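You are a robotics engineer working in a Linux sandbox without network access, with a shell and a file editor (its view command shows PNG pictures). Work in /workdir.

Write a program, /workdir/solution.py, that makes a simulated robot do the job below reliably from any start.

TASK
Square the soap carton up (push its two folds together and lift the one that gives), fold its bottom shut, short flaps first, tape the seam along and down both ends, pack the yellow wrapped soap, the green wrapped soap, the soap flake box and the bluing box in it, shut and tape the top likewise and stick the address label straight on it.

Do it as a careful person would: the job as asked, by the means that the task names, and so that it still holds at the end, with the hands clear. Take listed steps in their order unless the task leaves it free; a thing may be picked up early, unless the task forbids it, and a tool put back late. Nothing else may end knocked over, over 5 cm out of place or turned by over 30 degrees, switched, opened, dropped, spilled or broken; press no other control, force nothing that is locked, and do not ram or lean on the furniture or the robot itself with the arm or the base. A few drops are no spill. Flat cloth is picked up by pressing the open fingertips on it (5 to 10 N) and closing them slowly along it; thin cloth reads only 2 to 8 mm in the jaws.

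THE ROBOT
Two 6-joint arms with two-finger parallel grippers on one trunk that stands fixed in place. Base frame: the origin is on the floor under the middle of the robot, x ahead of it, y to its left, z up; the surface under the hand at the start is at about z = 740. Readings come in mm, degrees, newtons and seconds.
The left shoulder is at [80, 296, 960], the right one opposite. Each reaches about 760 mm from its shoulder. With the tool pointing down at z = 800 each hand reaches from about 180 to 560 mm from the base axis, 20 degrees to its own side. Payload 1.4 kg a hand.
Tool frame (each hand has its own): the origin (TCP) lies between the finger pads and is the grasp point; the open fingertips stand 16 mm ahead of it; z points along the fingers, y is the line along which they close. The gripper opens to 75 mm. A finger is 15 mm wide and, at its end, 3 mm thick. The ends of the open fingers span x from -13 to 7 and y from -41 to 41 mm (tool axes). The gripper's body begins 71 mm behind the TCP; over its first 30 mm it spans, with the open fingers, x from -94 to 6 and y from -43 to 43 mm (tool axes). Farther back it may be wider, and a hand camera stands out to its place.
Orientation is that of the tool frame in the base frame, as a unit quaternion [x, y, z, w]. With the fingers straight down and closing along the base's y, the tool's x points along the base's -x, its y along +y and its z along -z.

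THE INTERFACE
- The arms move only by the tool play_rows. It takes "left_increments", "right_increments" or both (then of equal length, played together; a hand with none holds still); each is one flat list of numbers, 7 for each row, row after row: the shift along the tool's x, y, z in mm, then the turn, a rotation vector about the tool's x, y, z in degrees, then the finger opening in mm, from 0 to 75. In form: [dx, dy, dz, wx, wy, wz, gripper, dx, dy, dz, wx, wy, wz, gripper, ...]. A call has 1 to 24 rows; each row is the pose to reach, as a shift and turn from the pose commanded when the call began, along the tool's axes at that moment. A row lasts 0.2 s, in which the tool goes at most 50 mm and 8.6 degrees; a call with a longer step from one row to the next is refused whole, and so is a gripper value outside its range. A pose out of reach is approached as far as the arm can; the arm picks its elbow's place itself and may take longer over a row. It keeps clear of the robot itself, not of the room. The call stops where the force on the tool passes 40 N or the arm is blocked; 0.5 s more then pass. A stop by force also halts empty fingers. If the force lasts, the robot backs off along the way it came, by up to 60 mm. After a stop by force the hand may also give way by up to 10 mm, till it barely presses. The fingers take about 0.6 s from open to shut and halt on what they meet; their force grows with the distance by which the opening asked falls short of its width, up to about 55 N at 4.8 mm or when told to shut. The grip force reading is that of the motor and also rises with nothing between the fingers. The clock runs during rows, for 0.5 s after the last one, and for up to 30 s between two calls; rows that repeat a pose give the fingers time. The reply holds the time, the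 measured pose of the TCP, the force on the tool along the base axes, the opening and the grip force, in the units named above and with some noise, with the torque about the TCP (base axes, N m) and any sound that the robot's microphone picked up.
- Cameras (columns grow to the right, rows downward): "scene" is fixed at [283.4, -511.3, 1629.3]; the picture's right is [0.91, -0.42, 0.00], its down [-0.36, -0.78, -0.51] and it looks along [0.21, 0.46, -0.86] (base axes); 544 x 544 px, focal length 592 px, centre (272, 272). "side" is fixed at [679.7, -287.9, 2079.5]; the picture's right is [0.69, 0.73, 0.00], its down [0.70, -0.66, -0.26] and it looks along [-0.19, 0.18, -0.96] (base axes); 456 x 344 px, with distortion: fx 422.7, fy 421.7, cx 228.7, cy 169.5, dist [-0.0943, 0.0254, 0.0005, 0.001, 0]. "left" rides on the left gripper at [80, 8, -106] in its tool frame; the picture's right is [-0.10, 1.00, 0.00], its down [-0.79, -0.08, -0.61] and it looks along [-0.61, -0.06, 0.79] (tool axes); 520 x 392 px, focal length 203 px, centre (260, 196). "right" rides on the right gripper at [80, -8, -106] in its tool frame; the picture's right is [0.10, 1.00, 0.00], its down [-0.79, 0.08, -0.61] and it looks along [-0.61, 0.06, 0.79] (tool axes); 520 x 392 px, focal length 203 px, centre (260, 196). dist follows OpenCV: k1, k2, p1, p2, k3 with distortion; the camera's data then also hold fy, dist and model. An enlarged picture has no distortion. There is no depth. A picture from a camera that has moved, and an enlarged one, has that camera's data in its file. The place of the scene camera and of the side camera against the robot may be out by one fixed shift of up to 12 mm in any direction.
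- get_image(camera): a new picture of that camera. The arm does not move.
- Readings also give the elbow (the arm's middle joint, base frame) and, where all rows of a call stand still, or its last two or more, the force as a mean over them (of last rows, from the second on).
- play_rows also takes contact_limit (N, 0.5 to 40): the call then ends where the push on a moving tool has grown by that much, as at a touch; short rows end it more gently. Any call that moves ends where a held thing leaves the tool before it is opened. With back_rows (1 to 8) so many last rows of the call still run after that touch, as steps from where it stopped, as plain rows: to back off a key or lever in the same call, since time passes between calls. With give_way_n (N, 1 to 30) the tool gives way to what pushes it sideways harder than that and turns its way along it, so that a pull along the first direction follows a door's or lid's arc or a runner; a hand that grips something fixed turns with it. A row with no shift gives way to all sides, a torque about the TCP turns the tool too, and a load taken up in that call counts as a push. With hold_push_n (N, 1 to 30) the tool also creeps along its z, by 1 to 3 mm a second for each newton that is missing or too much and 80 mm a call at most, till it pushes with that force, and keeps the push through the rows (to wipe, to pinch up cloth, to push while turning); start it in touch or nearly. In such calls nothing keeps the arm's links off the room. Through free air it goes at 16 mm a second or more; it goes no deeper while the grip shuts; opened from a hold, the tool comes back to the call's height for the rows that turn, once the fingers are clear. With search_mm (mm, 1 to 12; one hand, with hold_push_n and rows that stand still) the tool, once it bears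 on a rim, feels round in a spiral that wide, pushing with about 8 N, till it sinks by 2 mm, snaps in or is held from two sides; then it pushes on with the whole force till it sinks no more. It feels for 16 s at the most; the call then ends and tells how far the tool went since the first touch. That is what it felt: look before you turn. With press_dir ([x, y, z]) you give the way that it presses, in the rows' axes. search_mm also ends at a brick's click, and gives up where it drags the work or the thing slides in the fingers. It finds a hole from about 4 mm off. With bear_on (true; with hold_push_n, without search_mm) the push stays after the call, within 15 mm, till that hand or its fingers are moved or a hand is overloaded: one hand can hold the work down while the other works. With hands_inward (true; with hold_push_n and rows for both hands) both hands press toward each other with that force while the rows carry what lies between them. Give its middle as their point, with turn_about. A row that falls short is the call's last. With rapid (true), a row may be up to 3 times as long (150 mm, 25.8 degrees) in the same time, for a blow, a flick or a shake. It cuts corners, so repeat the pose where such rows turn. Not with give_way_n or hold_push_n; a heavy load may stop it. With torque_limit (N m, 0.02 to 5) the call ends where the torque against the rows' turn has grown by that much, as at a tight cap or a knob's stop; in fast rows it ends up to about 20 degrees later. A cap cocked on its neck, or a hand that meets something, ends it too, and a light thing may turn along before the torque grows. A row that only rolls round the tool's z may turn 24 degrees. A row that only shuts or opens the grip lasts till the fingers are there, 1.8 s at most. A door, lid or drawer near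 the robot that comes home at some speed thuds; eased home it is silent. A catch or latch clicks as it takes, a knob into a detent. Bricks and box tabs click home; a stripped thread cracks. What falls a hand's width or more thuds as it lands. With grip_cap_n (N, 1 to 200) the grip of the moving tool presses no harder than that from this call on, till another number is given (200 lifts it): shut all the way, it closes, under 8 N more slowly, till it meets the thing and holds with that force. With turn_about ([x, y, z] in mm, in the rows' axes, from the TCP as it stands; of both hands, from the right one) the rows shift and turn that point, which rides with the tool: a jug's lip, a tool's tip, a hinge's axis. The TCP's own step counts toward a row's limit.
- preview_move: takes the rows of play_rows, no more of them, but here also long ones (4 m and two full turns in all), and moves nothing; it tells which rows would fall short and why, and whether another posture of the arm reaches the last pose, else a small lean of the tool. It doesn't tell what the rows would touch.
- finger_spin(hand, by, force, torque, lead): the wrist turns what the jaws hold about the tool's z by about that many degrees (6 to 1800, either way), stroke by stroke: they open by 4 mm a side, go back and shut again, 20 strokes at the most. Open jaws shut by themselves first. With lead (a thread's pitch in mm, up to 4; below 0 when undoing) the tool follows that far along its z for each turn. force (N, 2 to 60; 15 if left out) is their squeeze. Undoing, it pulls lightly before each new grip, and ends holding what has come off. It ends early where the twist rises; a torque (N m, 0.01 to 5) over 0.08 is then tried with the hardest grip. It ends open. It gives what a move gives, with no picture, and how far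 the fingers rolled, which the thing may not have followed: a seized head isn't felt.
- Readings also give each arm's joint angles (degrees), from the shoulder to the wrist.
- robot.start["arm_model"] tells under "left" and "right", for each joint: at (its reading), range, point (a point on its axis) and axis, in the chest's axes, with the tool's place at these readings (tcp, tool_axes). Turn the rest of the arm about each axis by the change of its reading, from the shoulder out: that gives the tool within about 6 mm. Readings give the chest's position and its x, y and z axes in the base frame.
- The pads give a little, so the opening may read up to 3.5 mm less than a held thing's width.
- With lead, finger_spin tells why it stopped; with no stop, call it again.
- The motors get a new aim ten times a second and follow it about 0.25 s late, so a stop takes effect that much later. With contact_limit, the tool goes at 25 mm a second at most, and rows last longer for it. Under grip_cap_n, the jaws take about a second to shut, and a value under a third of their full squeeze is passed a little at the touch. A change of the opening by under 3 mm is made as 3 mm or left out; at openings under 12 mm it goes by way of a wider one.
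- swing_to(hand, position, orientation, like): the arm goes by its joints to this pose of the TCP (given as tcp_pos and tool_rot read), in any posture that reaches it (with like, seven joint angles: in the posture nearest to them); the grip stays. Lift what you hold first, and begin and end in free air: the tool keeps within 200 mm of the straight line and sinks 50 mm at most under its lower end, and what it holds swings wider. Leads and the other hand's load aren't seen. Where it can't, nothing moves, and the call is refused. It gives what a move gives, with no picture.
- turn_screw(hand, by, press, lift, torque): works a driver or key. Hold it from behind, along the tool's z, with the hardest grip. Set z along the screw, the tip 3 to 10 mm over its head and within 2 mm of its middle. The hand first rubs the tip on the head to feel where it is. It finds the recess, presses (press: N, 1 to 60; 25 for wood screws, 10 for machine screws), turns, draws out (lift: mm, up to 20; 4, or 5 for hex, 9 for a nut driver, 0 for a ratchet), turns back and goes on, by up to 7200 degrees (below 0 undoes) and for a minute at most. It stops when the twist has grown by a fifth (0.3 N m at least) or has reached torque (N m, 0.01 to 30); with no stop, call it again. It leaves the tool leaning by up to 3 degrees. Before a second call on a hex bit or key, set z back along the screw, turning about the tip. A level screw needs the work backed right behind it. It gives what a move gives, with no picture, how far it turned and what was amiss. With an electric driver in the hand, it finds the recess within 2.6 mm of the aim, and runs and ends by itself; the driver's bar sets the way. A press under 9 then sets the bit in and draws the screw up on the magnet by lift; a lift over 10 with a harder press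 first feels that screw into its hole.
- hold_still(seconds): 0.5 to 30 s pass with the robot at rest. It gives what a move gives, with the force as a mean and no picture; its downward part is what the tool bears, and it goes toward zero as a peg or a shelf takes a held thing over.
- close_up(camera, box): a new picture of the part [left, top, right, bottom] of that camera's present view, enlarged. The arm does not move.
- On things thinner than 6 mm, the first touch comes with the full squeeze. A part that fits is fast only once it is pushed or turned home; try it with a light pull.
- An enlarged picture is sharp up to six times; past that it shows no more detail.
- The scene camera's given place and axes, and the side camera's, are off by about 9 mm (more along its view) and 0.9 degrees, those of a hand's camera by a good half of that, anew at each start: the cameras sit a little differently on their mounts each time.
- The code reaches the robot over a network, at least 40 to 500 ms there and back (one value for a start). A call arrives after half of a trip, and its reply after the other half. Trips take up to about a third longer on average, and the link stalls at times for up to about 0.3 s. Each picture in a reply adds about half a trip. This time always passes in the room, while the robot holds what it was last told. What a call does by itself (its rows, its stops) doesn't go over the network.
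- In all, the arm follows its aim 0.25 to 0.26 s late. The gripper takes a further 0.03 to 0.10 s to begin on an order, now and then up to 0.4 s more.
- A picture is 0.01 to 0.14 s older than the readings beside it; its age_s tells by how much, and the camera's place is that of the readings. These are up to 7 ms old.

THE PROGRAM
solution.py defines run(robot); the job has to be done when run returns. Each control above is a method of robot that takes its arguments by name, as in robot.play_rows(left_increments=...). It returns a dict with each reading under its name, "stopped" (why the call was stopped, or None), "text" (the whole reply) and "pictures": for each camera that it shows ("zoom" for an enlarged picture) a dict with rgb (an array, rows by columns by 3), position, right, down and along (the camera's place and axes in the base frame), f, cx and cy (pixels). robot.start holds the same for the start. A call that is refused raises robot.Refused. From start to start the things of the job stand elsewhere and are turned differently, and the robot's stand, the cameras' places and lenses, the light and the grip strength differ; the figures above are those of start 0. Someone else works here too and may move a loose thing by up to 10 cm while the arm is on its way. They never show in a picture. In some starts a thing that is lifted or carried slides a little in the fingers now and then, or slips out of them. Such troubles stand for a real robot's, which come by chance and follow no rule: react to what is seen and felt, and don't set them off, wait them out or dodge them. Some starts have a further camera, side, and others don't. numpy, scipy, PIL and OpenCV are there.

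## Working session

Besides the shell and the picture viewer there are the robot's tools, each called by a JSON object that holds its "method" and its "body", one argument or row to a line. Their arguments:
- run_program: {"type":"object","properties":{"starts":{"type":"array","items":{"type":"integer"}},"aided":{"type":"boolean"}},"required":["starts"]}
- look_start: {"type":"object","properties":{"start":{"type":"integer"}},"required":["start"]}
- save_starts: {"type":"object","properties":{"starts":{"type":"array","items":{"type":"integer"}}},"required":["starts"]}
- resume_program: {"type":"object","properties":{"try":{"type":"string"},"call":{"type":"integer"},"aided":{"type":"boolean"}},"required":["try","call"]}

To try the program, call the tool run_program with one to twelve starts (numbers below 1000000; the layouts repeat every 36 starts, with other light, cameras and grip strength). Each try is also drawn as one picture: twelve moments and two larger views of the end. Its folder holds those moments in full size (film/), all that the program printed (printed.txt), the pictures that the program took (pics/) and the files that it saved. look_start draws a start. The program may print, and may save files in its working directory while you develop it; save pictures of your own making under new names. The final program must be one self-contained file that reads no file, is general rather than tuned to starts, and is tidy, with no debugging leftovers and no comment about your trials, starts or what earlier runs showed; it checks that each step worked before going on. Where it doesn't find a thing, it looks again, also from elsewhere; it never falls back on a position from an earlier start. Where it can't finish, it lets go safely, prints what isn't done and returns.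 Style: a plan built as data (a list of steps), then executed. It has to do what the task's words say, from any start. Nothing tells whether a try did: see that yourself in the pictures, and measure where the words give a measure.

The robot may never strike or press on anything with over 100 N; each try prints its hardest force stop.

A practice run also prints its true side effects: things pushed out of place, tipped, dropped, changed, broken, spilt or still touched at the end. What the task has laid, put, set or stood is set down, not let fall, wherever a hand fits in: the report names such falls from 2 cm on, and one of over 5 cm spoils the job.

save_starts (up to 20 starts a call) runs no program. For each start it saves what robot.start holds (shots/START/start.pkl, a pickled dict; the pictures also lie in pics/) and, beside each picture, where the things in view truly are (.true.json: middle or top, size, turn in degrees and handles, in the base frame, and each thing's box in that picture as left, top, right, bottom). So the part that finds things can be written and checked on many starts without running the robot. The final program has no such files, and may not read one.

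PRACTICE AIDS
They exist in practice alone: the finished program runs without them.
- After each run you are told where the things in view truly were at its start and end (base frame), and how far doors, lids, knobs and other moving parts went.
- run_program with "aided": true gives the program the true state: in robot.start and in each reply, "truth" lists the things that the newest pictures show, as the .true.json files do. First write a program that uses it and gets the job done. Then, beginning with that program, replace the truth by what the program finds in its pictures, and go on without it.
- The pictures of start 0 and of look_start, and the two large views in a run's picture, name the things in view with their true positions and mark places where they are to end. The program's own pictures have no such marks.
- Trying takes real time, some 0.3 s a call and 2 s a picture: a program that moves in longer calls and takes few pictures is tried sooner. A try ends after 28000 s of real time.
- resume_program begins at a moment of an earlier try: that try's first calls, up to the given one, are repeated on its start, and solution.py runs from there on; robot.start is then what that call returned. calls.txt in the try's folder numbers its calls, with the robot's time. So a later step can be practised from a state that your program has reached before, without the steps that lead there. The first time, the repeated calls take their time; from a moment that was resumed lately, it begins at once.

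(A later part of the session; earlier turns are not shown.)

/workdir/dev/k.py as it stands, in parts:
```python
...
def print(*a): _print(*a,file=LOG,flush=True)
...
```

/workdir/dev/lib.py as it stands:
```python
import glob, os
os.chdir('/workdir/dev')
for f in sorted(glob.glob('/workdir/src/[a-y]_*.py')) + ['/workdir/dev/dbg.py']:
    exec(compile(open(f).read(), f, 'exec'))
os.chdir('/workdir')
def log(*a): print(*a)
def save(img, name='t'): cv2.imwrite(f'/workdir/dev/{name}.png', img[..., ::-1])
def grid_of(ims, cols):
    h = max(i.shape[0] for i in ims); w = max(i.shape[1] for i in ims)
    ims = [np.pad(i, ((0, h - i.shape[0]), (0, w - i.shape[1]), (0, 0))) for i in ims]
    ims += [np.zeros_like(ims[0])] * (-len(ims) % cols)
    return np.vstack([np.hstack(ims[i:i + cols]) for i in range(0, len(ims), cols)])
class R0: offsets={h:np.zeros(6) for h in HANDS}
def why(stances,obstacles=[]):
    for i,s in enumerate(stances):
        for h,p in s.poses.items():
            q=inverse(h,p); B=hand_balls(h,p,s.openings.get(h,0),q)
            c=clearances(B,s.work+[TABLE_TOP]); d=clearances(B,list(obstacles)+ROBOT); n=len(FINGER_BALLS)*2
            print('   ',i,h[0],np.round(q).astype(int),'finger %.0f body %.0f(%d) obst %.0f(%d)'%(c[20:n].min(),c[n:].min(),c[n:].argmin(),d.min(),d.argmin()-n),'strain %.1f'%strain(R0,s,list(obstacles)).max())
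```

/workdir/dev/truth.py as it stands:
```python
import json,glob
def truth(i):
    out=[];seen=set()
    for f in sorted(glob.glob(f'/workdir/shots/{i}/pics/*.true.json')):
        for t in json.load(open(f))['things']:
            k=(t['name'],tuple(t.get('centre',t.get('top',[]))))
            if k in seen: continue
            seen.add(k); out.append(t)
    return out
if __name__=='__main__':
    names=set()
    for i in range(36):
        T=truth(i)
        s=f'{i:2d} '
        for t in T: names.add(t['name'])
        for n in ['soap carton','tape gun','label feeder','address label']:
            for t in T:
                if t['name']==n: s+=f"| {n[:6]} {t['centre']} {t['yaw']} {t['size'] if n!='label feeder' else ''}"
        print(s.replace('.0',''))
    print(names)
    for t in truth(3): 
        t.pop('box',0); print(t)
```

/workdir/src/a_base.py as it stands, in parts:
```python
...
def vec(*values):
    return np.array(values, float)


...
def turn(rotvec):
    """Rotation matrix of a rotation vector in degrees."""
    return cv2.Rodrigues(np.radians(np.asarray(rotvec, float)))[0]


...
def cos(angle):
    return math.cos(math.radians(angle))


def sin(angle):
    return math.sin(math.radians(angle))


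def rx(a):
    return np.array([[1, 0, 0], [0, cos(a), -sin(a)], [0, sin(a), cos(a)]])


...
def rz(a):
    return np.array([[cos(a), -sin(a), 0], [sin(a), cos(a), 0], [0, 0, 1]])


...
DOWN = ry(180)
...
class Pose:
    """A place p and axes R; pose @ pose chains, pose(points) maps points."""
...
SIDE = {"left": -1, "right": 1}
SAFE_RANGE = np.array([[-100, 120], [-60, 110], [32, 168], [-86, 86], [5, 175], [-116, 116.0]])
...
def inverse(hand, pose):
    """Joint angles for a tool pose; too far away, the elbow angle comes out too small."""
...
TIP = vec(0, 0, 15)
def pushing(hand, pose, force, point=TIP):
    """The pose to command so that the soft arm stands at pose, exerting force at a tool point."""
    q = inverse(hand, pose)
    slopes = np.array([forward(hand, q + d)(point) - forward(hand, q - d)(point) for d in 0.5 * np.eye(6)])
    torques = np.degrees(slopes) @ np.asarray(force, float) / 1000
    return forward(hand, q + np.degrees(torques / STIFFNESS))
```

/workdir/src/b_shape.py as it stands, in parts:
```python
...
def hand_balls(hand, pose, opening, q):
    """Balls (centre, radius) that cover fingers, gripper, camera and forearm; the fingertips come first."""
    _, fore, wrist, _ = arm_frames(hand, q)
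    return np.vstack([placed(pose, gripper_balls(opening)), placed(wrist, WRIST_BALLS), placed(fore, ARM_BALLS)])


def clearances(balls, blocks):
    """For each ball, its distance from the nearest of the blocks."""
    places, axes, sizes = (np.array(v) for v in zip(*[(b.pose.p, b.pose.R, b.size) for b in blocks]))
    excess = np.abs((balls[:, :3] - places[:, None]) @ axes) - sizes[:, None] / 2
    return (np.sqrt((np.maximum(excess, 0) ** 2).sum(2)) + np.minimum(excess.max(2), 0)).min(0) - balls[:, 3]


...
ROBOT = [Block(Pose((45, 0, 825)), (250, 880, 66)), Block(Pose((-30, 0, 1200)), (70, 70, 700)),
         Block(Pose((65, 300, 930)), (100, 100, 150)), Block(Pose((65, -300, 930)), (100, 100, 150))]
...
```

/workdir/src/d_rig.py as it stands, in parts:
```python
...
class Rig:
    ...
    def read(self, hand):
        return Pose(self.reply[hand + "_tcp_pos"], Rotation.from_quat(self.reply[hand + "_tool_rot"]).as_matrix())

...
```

View /workdir/dev/t.png

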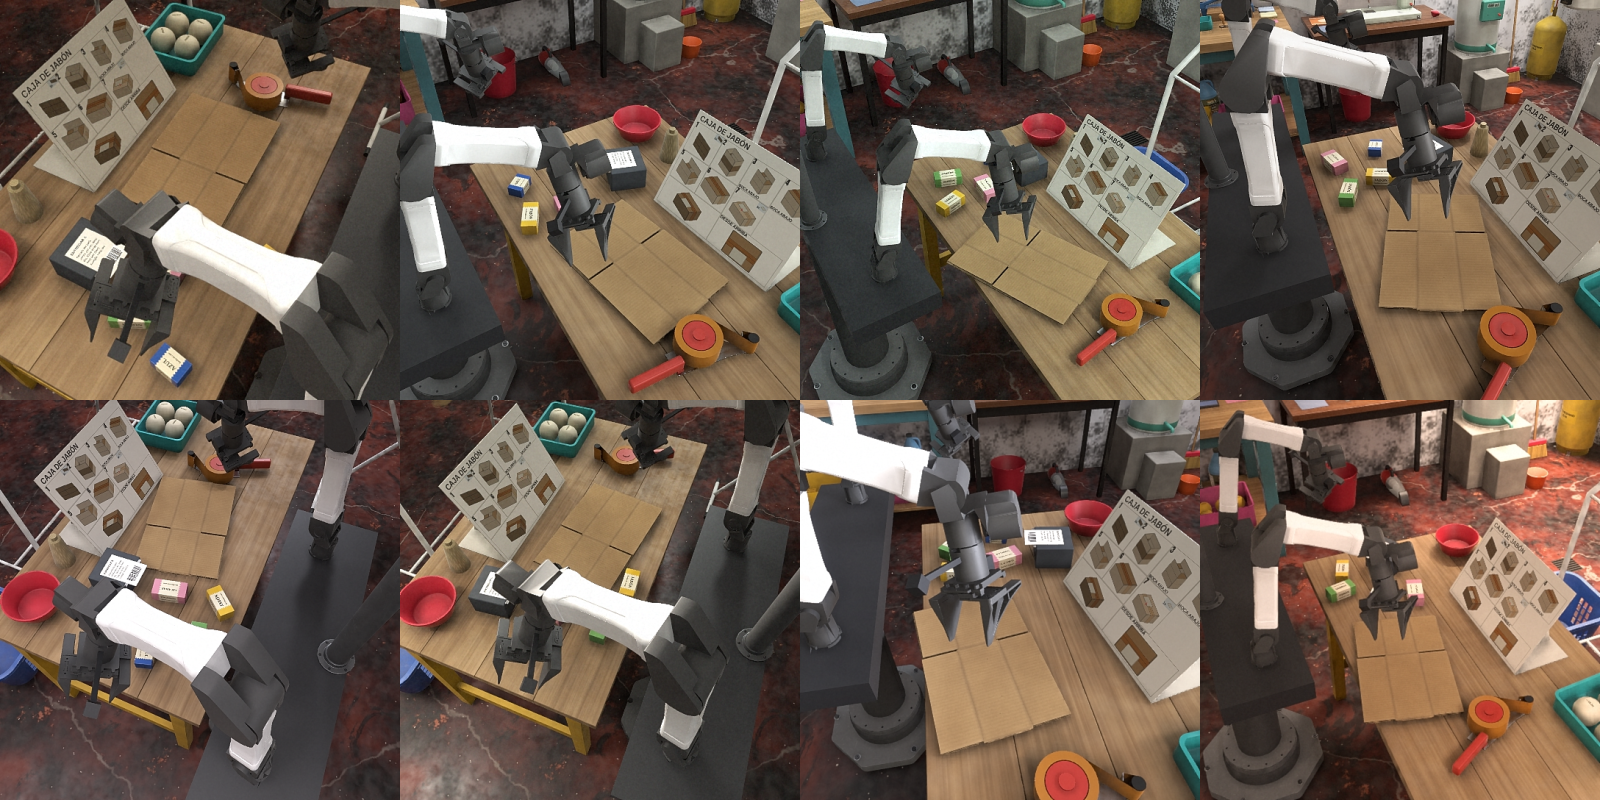

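```bash
cd /workdir && cat > dev/p6.py <<'E'
exec(open('/workdir/dev/lib.py').read())
PF=vec(0,7.7,3); NF=vec(0,cos(20),sin(20))
def at(C,h,v,z,lean,point,spin=0):
    R=C.R@rx(lean)@DOWN@turn(spin*NF*vec(1,SIDE[h],1)); return Pose(C((0,v,z))-R@point,R)
def room(h,P):
    q=inverse(h,P); return min((q-SAFE_RANGE[:,0]-(0,0,8,0,0,0)).min(),(SAFE_RANGE[:,1]-q).min(), clearances(hand_balls(h,P,0,q),ROBOT).min()/2)
def sq(C,shift):
    L=[pushing('left',at(C,'left',v,z,-32,TIP),C.R@vec(0,*F)) for v,z,F in ((135,80,(0,0)),(122,0,(-20,-12)),(129-shift,11,(-2,0)))]
    Rr=[pushing('right',at(C,'right',v,z,0,PF),C.R@vec(0,*F),PF) for v,z,F in ((-308,80,(0,0)),(-297,13,(0,-2)),(-286,36,(22,0)))]
    def corner(th,S): return at(C,'right',-114-np.interp(th,(55,90),(0,shift))-170*cos(th),7.5+170*sin(th),np.interp(th,(35,65,90,135),(0,-25,-28,-36)),PF,np.interp(th,(20,70),(0,S)))
    c,S=max((min(room('right',corner(t,S)) for t in (35,50,70,90,110,135)),S) for S in range(-60,61,20))
    return min(room('left',p) for p in L),min(room('right',p) for p in Rr),c
for yaw in (-15,0,15,30):
    print('yaw',yaw)
    for x in (500,460,420,380,340):
        print(x,' | '.join('%4d %4d %4d'%sq(Pose((x,y,740),rz(yaw)),40) for y in (-60,-110,-160,-210,-260,-310)))
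E
python3 dev/p6.py; python3 dev/map.py
```

```text
yaw -15
500   -8   34   33 |    2   33   33 |    8   30   39 |   11   26   41 |   14   18   37 |   18   -5   35
460   -8   39   30 |  -24   38   34 |  -14   35   39 |    3   32   40 |   14   25   42 |   17   17   38
420   21   34   24 |   14   34   34 |    0   34   34 |  -24   36   33 |   -3   29   33 |   17   21   36
380   34   14   22 |   33   14   28 |   23   14   27 |    5   22   27 |  -22   27   35 |   -4   24   37
340   42    0   12 |   43    0   11 |   38    0   20 |   25   12   22 |    4   20   27 |  -24   26   35
yaw 0
500   17   16   41 |    6    9   38 |  -18   -2   37 |  -22  -19   34 |   -2  -16   24 |   20  -12   10
460   36   28   40 |   28   25   41 |   17   21   39 |   -2   11   36 |  -15  -13   31 |   -5  -24   23
420   46   34   39 |   44   32   40 |   34   27   38 |   21   21   38 |    0   13   36 |  -13   -7   32
380   47   39   37 |   49   37   32 |   47   32   32 |   36   26   37 |   20   19   34 |   -5   10   30
340   32   32   27 |   32   32   26 |   30   32   32 |   28   30   40 |   26   23   38 |   15   15   34
yaw 15
500   44   -6   17 |   37   -8   15 |   26  -10    8 |   11  -12   -3 |  -25  -13  -32 |  -25  -14  -49
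460   53  -25   36 |   50  -19   34 |   41  -26   30 |   29  -15   22 |   12  -16   11 |  -22  -16  -12
420   53   17   37 |   53   13   36 |   52    3   34 |   43  -21   31 |   28  -23   21 |    7  -19   13
380   34   27   41 |   34   22   38 |   34   17   34 |   33   11   29 |   31    0   25 |   23  -16   19
340   14   33   30 |   14   29   37 |   14   23   37 |   14   18   35 |   14   11   31 |   12    3   27
yaw 30
500   56   -8  -46 |   50  -10  -48 |   44  -12  -53 |   32  -13  -62 |   15  -14  -75 |  -25  -23  -91
460   47  -10    0 |   48  -12   -2 |   43  -14  -11 |   38  -16  -32 |   30  -16  -44 |    9  -17  -60
420   37  -18   25 |   40  -16   24 |   39  -17   19 |   35  -18   12 |   31  -19    0 |   23  -20  -32
380   20   -4   33 |   20   -8   32 |   20  -24   28 |   20  -14   22 |   20  -22   15 |   20  -22    8
340    1   17   37 |    2   14   31 |    2   10   30 |    2    5   27 |    2  -10   24 |    2  -17   16
```

View /workdir/dev/t.png

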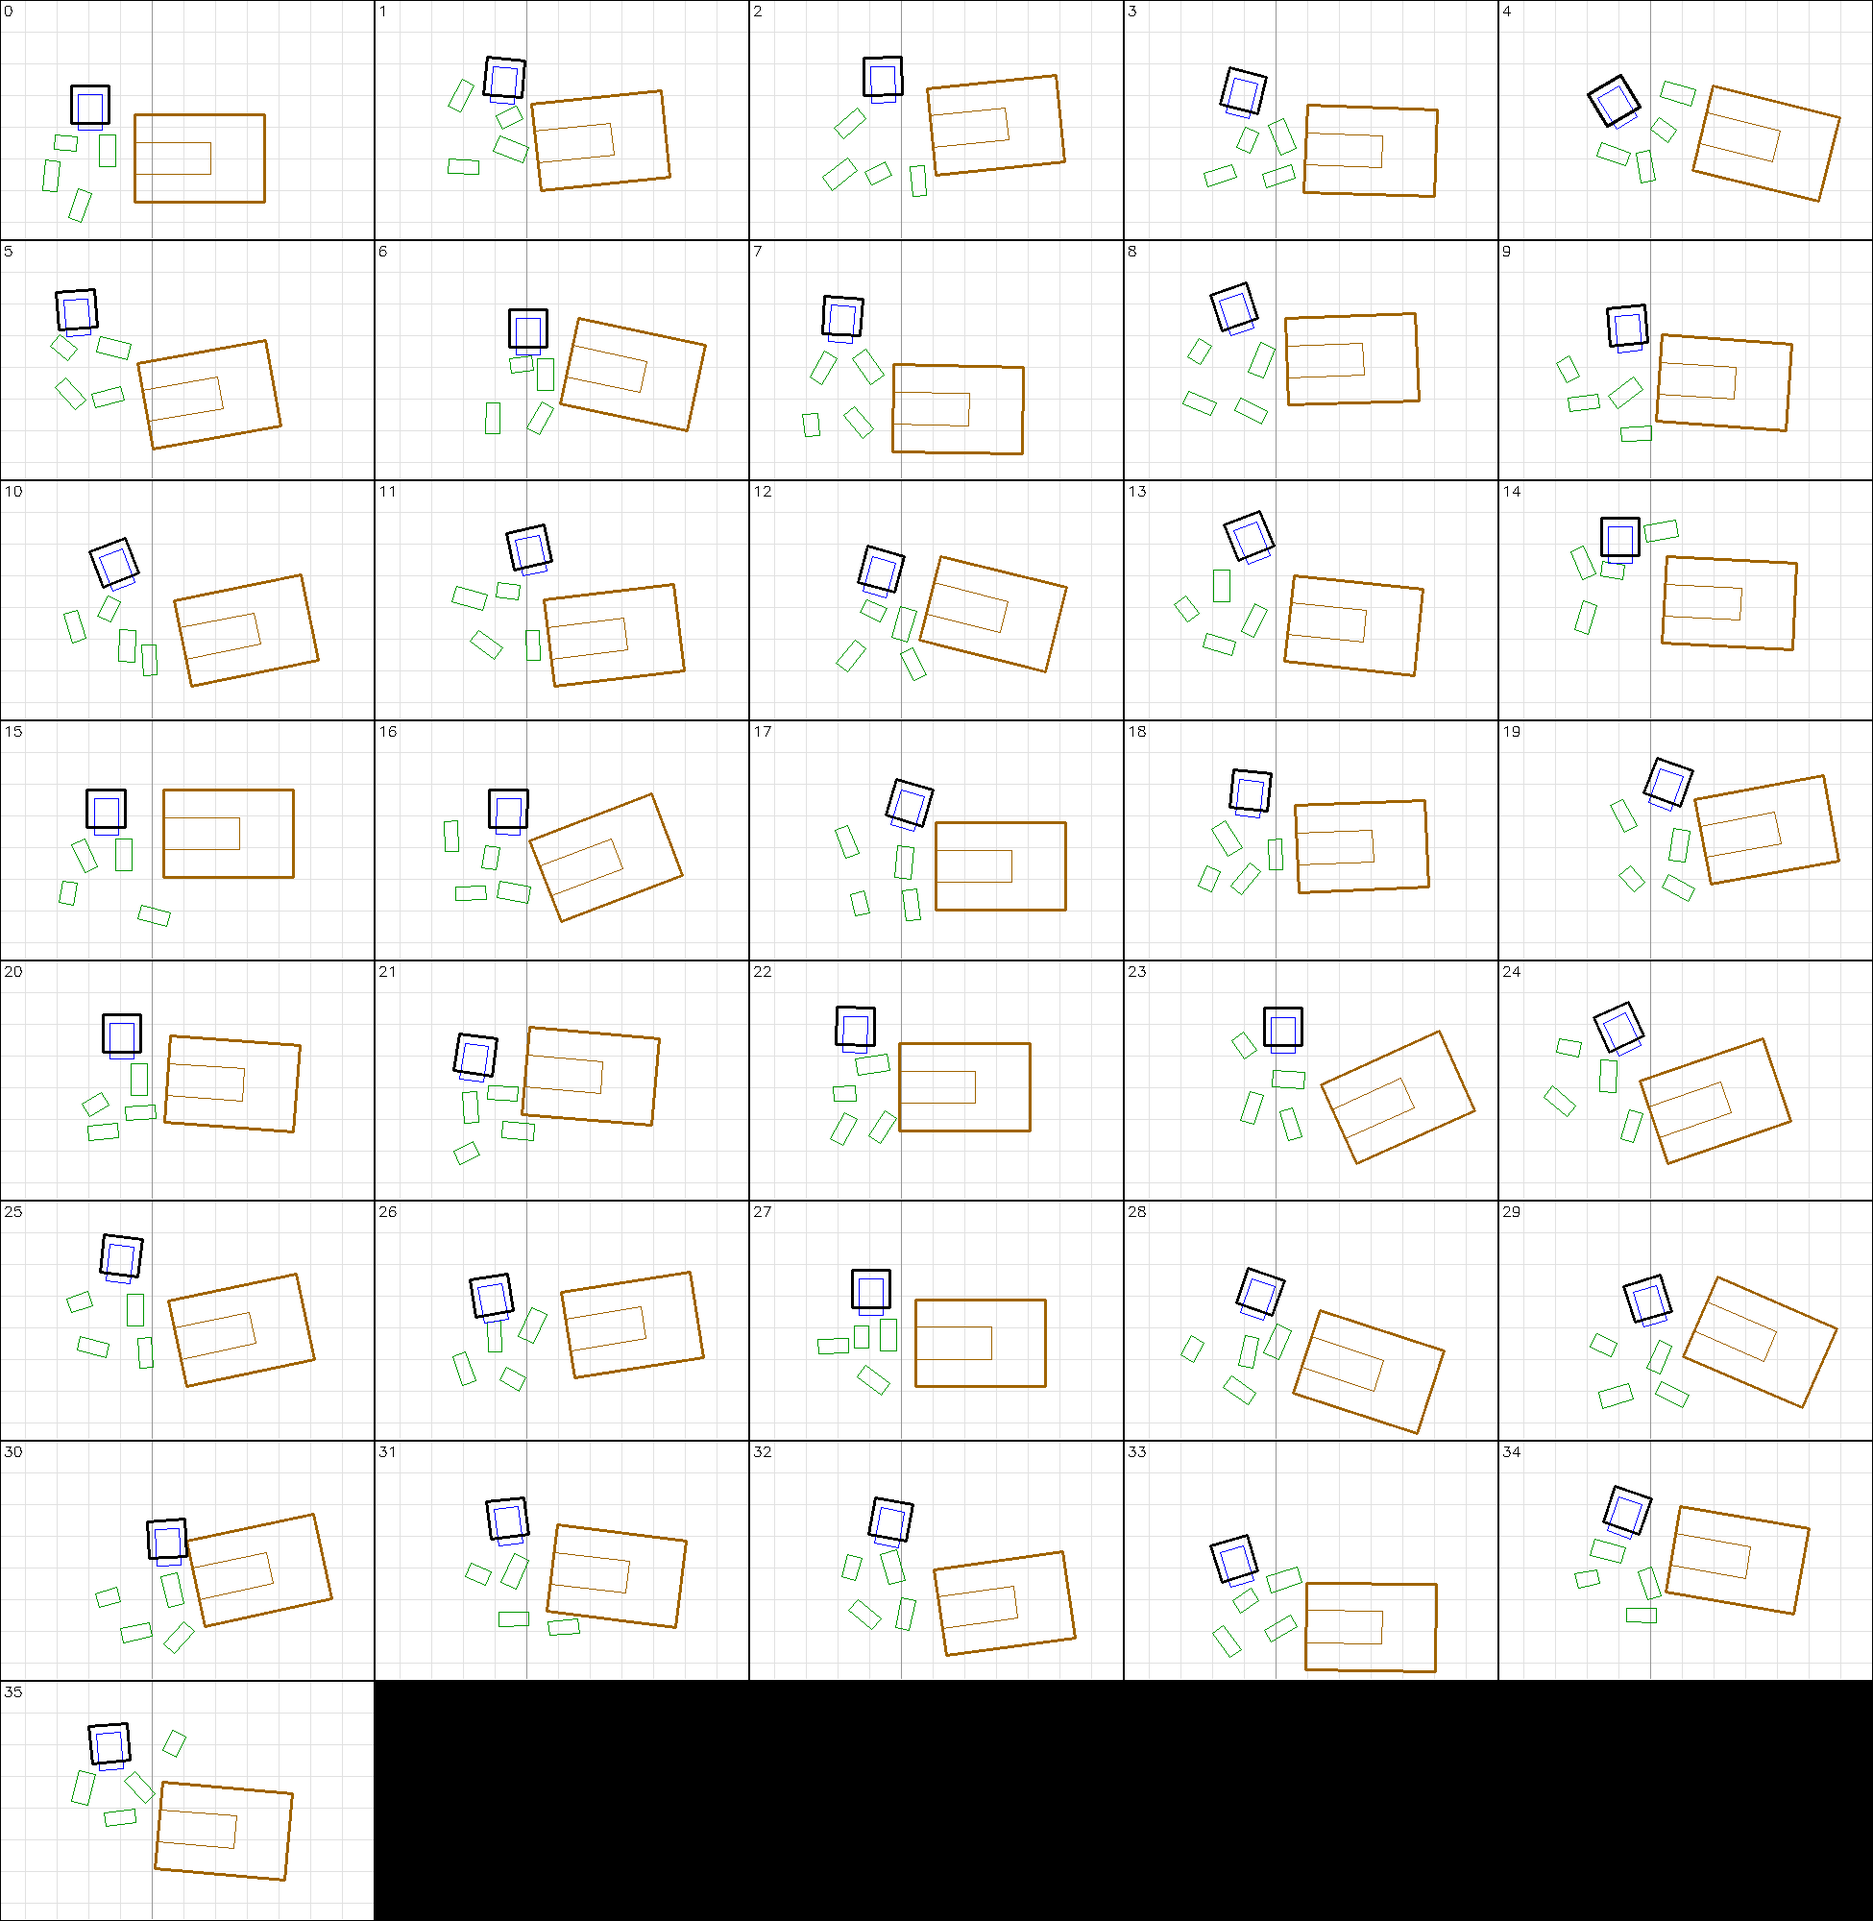

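```bash
cd /workdir && wc -l src/*.py dev/*.py | tail -80
```

```text
   125 dev/dbg.py
    14 dev/e1.py
    18 dev/e10.py
    16 dev/e11.py
    18 dev/e12.py
    36 dev/e13.py
    12 dev/e14.py
    17 dev/e15.py
    15 dev/e16.py
    21 dev/e17.py
     9 dev/e18.py
    30 dev/e19.py
     9 dev/e2.py
    37 dev/e20.py
     6 dev/e21.py
    46 dev/e22.py
    25 dev/e23.py
    28 dev/e24.py
    16 dev/e25.py
    27 dev/e26.py
     6 dev/e27.py
    14 dev/e28.py
    13 dev/e29.py
    23 dev/e3.py
    18 dev/e30.py
    20 dev/e31.py
     5 dev/e32.py
    19 dev/e33.py
    15 dev/e34.py
    28 dev/e35.py
     9 dev/e36.py
    19 dev/e37.py
    16 dev/e38.py
    20 dev/e39.py
     7 dev/e4.py
    24 dev/e40.py
    10 dev/e41.py
    19 dev/e5.py
     8 dev/e6.py
     8 dev/e7.py
    24 dev/e8.py
    28 dev/e9.py
    24 dev/f1.py
    59 dev/fl.py
    30 dev/fl2.py
    16 dev/g1.py
     7 dev/g2.py
    13 dev/g3.py
    16 dev/g4.py
    14 dev/g5.py
    16 dev/g6.py
    85 dev/k.py
    23 dev/k2.py
    20 dev/k3.py
    24 dev/k4.py
     8 dev/k5.py
    22 dev/kin.py
     8 dev/lb.py
    19 dev/lib.py
    63 dev/lib0.py
    25 dev/map.py
    14 dev/mont.py
    13 dev/o1.py
     5 dev/o2.py
     4 dev/o3.py
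    16 dev/o5.py
     9 dev/o6.py
    20 dev/p1.py
     7 dev/p2.py
     7 dev/p3.py
    14 dev/p4.py
    22 dev/p5.py
    16 dev/p6.py
    35 dev/sq.py
    15 dev/tile.py
    26 dev/tips.py
    34 dev/tn.py
    61 dev/tp.py
    22 dev/truth.py
  2762 total
```

```bash
cd /workdir && cat src/a_base.py src/b_shape.py
```

```text
import functools
import math
import re

import cv2
import numpy as np
from scipy.spatial.distance import cdist
from scipy.spatial.transform import Rotation

HANDS = ("left", "right")
OTHER = {"left": "right", "right": "left"}
TABLE = 740.0


# ---------------------------------------------------------------- geometry

def vec(*values):
    return np.array(values, float)


def unit(v):
    return np.asarray(v, float) / np.linalg.norm(v)


def turn(rotvec):
    """Rotation matrix of a rotation vector in degrees."""
    return cv2.Rodrigues(np.radians(np.asarray(rotvec, float)))[0]


def turn_of(matrix):
    return np.degrees(Rotation.from_matrix(matrix).as_rotvec())


def cos(angle):
    return math.cos(math.radians(angle))


def sin(angle):
    return math.sin(math.radians(angle))


def rx(a):
    return np.array([[1, 0, 0], [0, cos(a), -sin(a)], [0, sin(a), cos(a)]])


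def ry(a):
    return np.array([[cos(a), 0, sin(a)], [0, 1, 0], [-sin(a), 0, cos(a)]])


def rz(a):
    return np.array([[cos(a), -sin(a), 0], [sin(a), cos(a), 0], [0, 0, 1]])


def heading(v):
    return math.degrees(math.atan2(v[1], v[0]))


def wrap(angle, period=360.0):
    return (angle + period / 2) % period - period / 2


def tool_axes(z, x):
    """Tool frame with the fingers along z and its x as near to x as can be."""
    z = unit(z)
    x = unit(np.asarray(x, float) - z * np.dot(z, x))
    return np.column_stack([x, np.cross(z, x), z])


DOWN = ry(180)
UP = vec(0, 0, 1)


class Pose:
    """A place p and axes R; pose @ pose chains, pose(points) maps points."""

    def __init__(self, p=(0, 0, 0), R=np.eye(3)):
        self.p, self.R = np.array(p, float), np.array(R, float)

    def __matmul__(self, other):
        return Pose(self(other.p), self.R @ other.R)

    def __call__(self, points):
        return np.asarray(points, float) @ self.R.T + self.p

    def inv(self):
        return Pose(-self.R.T @ self.p, self.R.T)

    def shifted(self, shift):
        return Pose(self.p + shift, self.R)

    def towards(self, other, share):
        twist = turn_of(self.R.T @ other.R)
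        return Pose(self.p + share * (other.p - self.p), self.R @ turn(share * twist))

    def gap(self, other):
        return np.linalg.norm(other.p - self.p), np.linalg.norm(turn_of(self.R.T @ other.R))


# ---------------------------------------------------------------- the arms

SIDE = {"left": -1, "right": 1}
SAFE_RANGE = np.array([[-100, 120], [-60, 110], [32, 168], [-86, 86], [5, 175], [-116, 116.0]])
UPPER_ARM, FOREARM, WRIST = vec(0, 0, 264), vec(-60, 0, 245), vec(0, 0, 73.9)
WRIST_TO_TCP = vec(44, 0, 166.4)


def arm_base(hand):
    return vec(60, -300 * SIDE[hand], 960)


def arm_frames(hand, q):
    """Frames of upper arm, forearm, wrist link and tool for six joint angles."""
    s = SIDE[hand]
    upper = Pose(arm_base(hand), rz(s * q[0])) @ Pose((20, 0, 0), ry(q[1]))
    fore = upper @ Pose(UPPER_ARM, ry(q[2]))
    wrist = fore @ Pose(FOREARM, ry(q[3]))
    tool = wrist @ Pose(WRIST, rx(s * (q[4] - 90)) @ rz(s * q[5])) @ Pose(WRIST_TO_TCP)
    return upper, fore, wrist, tool


def forward(hand, q):
    return arm_frames(hand, q)[-1]


def inverse(hand, pose):
    """Joint angles for a tool pose; too far away, the elbow angle comes out too small."""
    s = SIDE[hand]
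    centre = pose(-WRIST_TO_TCP) - arm_base(hand)
    yaw = heading(centre)
    local = rz(-yaw) @ pose.R
    lean = math.degrees(math.asin(min(1, max(-1, -local[1, 2]))))
    pitch = wrap(heading(local[[2, 0], 2]) - 135) + 135
    roll = heading(((ry(pitch) @ rx(lean)).T @ local)[:, 0])
    out = math.hypot(centre[0], centre[1]) - 20 - WRIST[2] * sin(pitch)
    up = centre[2] - WRIST[2] * cos(pitch)
    a, b = UPPER_ARM[2], math.hypot(FOREARM[0], FOREARM[2])
    bend_cos = (out ** 2 + up ** 2 - a * a - b * b) / (2 * a * b)
    bend = math.degrees(math.acos(min(1, max(-1, bend_cos))))
    shoulder = heading((up, out)) - heading((a + b * cos(bend), b * sin(bend)))
    elbow = bend + heading((FOREARM[2], -FOREARM[0])) - 100 * max(0.0, bend_cos - 1)
    return vec(s * yaw, shoulder, elbow, pitch - shoulder - elbow, 90 + s * lean, s * roll)


def sag(q):
    """How far the joints give under the arm's own weight, beyond their readings."""
    pitch = q[1] + q[2] + q[3]
    hang = 0.9 * sin(pitch) * cos(q[4] - 90) + 0.5 * sin(pitch) - 0.22 * cos(pitch)
    lean = 0.5 * cos(pitch) * -sin(q[4] - 90)
    fore = 3.2 * sin(q[1] + q[2] - 14) + hang
    upper = 8.0 * sin(q[1]) + fore
    return vec(0, 0.04 * upper, 0.04 * fore, 0.45 * hang + 0.14 * np.tanh(hang / 0.05),
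               0.45 * lean + 0.14 * np.tanh(lean / 0.05), 0)


FRICTION = vec(0.22, 0.52, 0.55, 0.38, 0.45, 0.42)
STIFFNESS = vec(80, 80, 80, 10, 10, 10)
TIP = vec(0, 0, 15)


def pushing(hand, pose, force, point=TIP):
    """The pose to command so that the soft arm stands at pose, exerting force at a tool point."""
    q = inverse(hand, pose)
    slopes = np.array([forward(hand, q + d)(point) - forward(hand, q - d)(point) for d in 0.5 * np.eye(6)])
    torques = np.degrees(slopes) @ np.asarray(force, float) / 1000
    return forward(hand, q + np.degrees(torques / STIFFNESS))

# ---------------------------------------------------------------- shapes and clearance

class Block:
    """A block: the pose of its middle and its size along that pose's axes."""

    def __init__(self, pose, size):
        self.pose, self.size = pose, np.array(size, float)

    def corners(self):
        return self.pose(self.size / 2 * np.array([(x, y, z) for x in (-1, 1) for y in (-1, 1) for z in (-1, 1)]))


FINGER_SECTIONS = ((12.5, 3, -9), (5, 4, -16), (-4, 6, -25), (-14, 8, -34), (-25, 13, -45), (-38, 19, -60), (-54, 26, -94))
FINGER_BALLS = np.array([[x, thick - r, z, r] for z, thick, back in FINGER_SECTIONS for r in [max(3.5, thick / 2)]
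                         for x in np.linspace(8 - r, back + r, 2 + int((8 - back) / (2 * r + 12)))])
BODY_BALLS = np.array([[x, y, -75, 14] for x in (-80, -55, -30, -5) for y in (-30, 0, 30)]
                      + [[-44, 0, z, 31] for z in (-105, -135, -170)]
                      + [[-80, 0, -100, 15], [88, 0, -121, 19]] + [[x, 0, -122, 6] for x in range(0, 70, 11)], float)
WRIST_BALLS = np.array([[0, 0, 0, 38], [0, 0, 40, 34], [-50, 0, 74, 34], [0, 0, 74, 34]], float)
ARM_BALLS = np.array([[-60, 0, z, 36] for z in (60, 110, 160, 205)] + [[0, 0, 0, 48]], float)


def placed(pose, balls):
    return np.column_stack([pose(balls[:, :3]), balls[:, 3]])


@functools.lru_cache(maxsize=None)
def gripper_balls(opening):
    finger = FINGER_BALLS + (0, opening / 2, 0, 0)
    return np.vstack([np.stack([finger, finger * (1, -1, 1, 1)], 1).reshape(-1, 4), BODY_BALLS])


def hand_balls(hand, pose, opening, q):
    """Balls (centre, radius) that cover fingers, gripper, camera and forearm; the fingertips come first."""
    _, fore, wrist, _ = arm_frames(hand, q)
    return np.vstack([placed(pose, gripper_balls(opening)), placed(wrist, WRIST_BALLS), placed(fore, ARM_BALLS)])


def clearances(balls, blocks):
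    """For each ball, its distance from the nearest of the blocks."""
    places, axes, sizes = (np.array(v) for v in zip(*[(b.pose.p, b.pose.R, b.size) for b in blocks]))
    excess = np.abs((balls[:, :3] - places[:, None]) @ axes) - sizes[:, None] / 2
    return (np.sqrt((np.maximum(excess, 0) ** 2).sum(2)) + np.minimum(excess.max(2), 0)).min(0) - balls[:, 3]


def balls_apart(a, b):
    return (cdist(a[:, :3], b[:, :3]) - b[:, 3]).min(1) - a[:, 3]


ROBOT = [Block(Pose((45, 0, 825)), (250, 880, 66)), Block(Pose((-30, 0, 1200)), (70, 70, 700)),
         Block(Pose((65, 300, 930)), (100, 100, 150)), Block(Pose((65, -300, 930)), (100, 100, 150))]
TABLE_TOP = Block(Pose((600, 0, TABLE - 50)), (800, 2000, 100))
```

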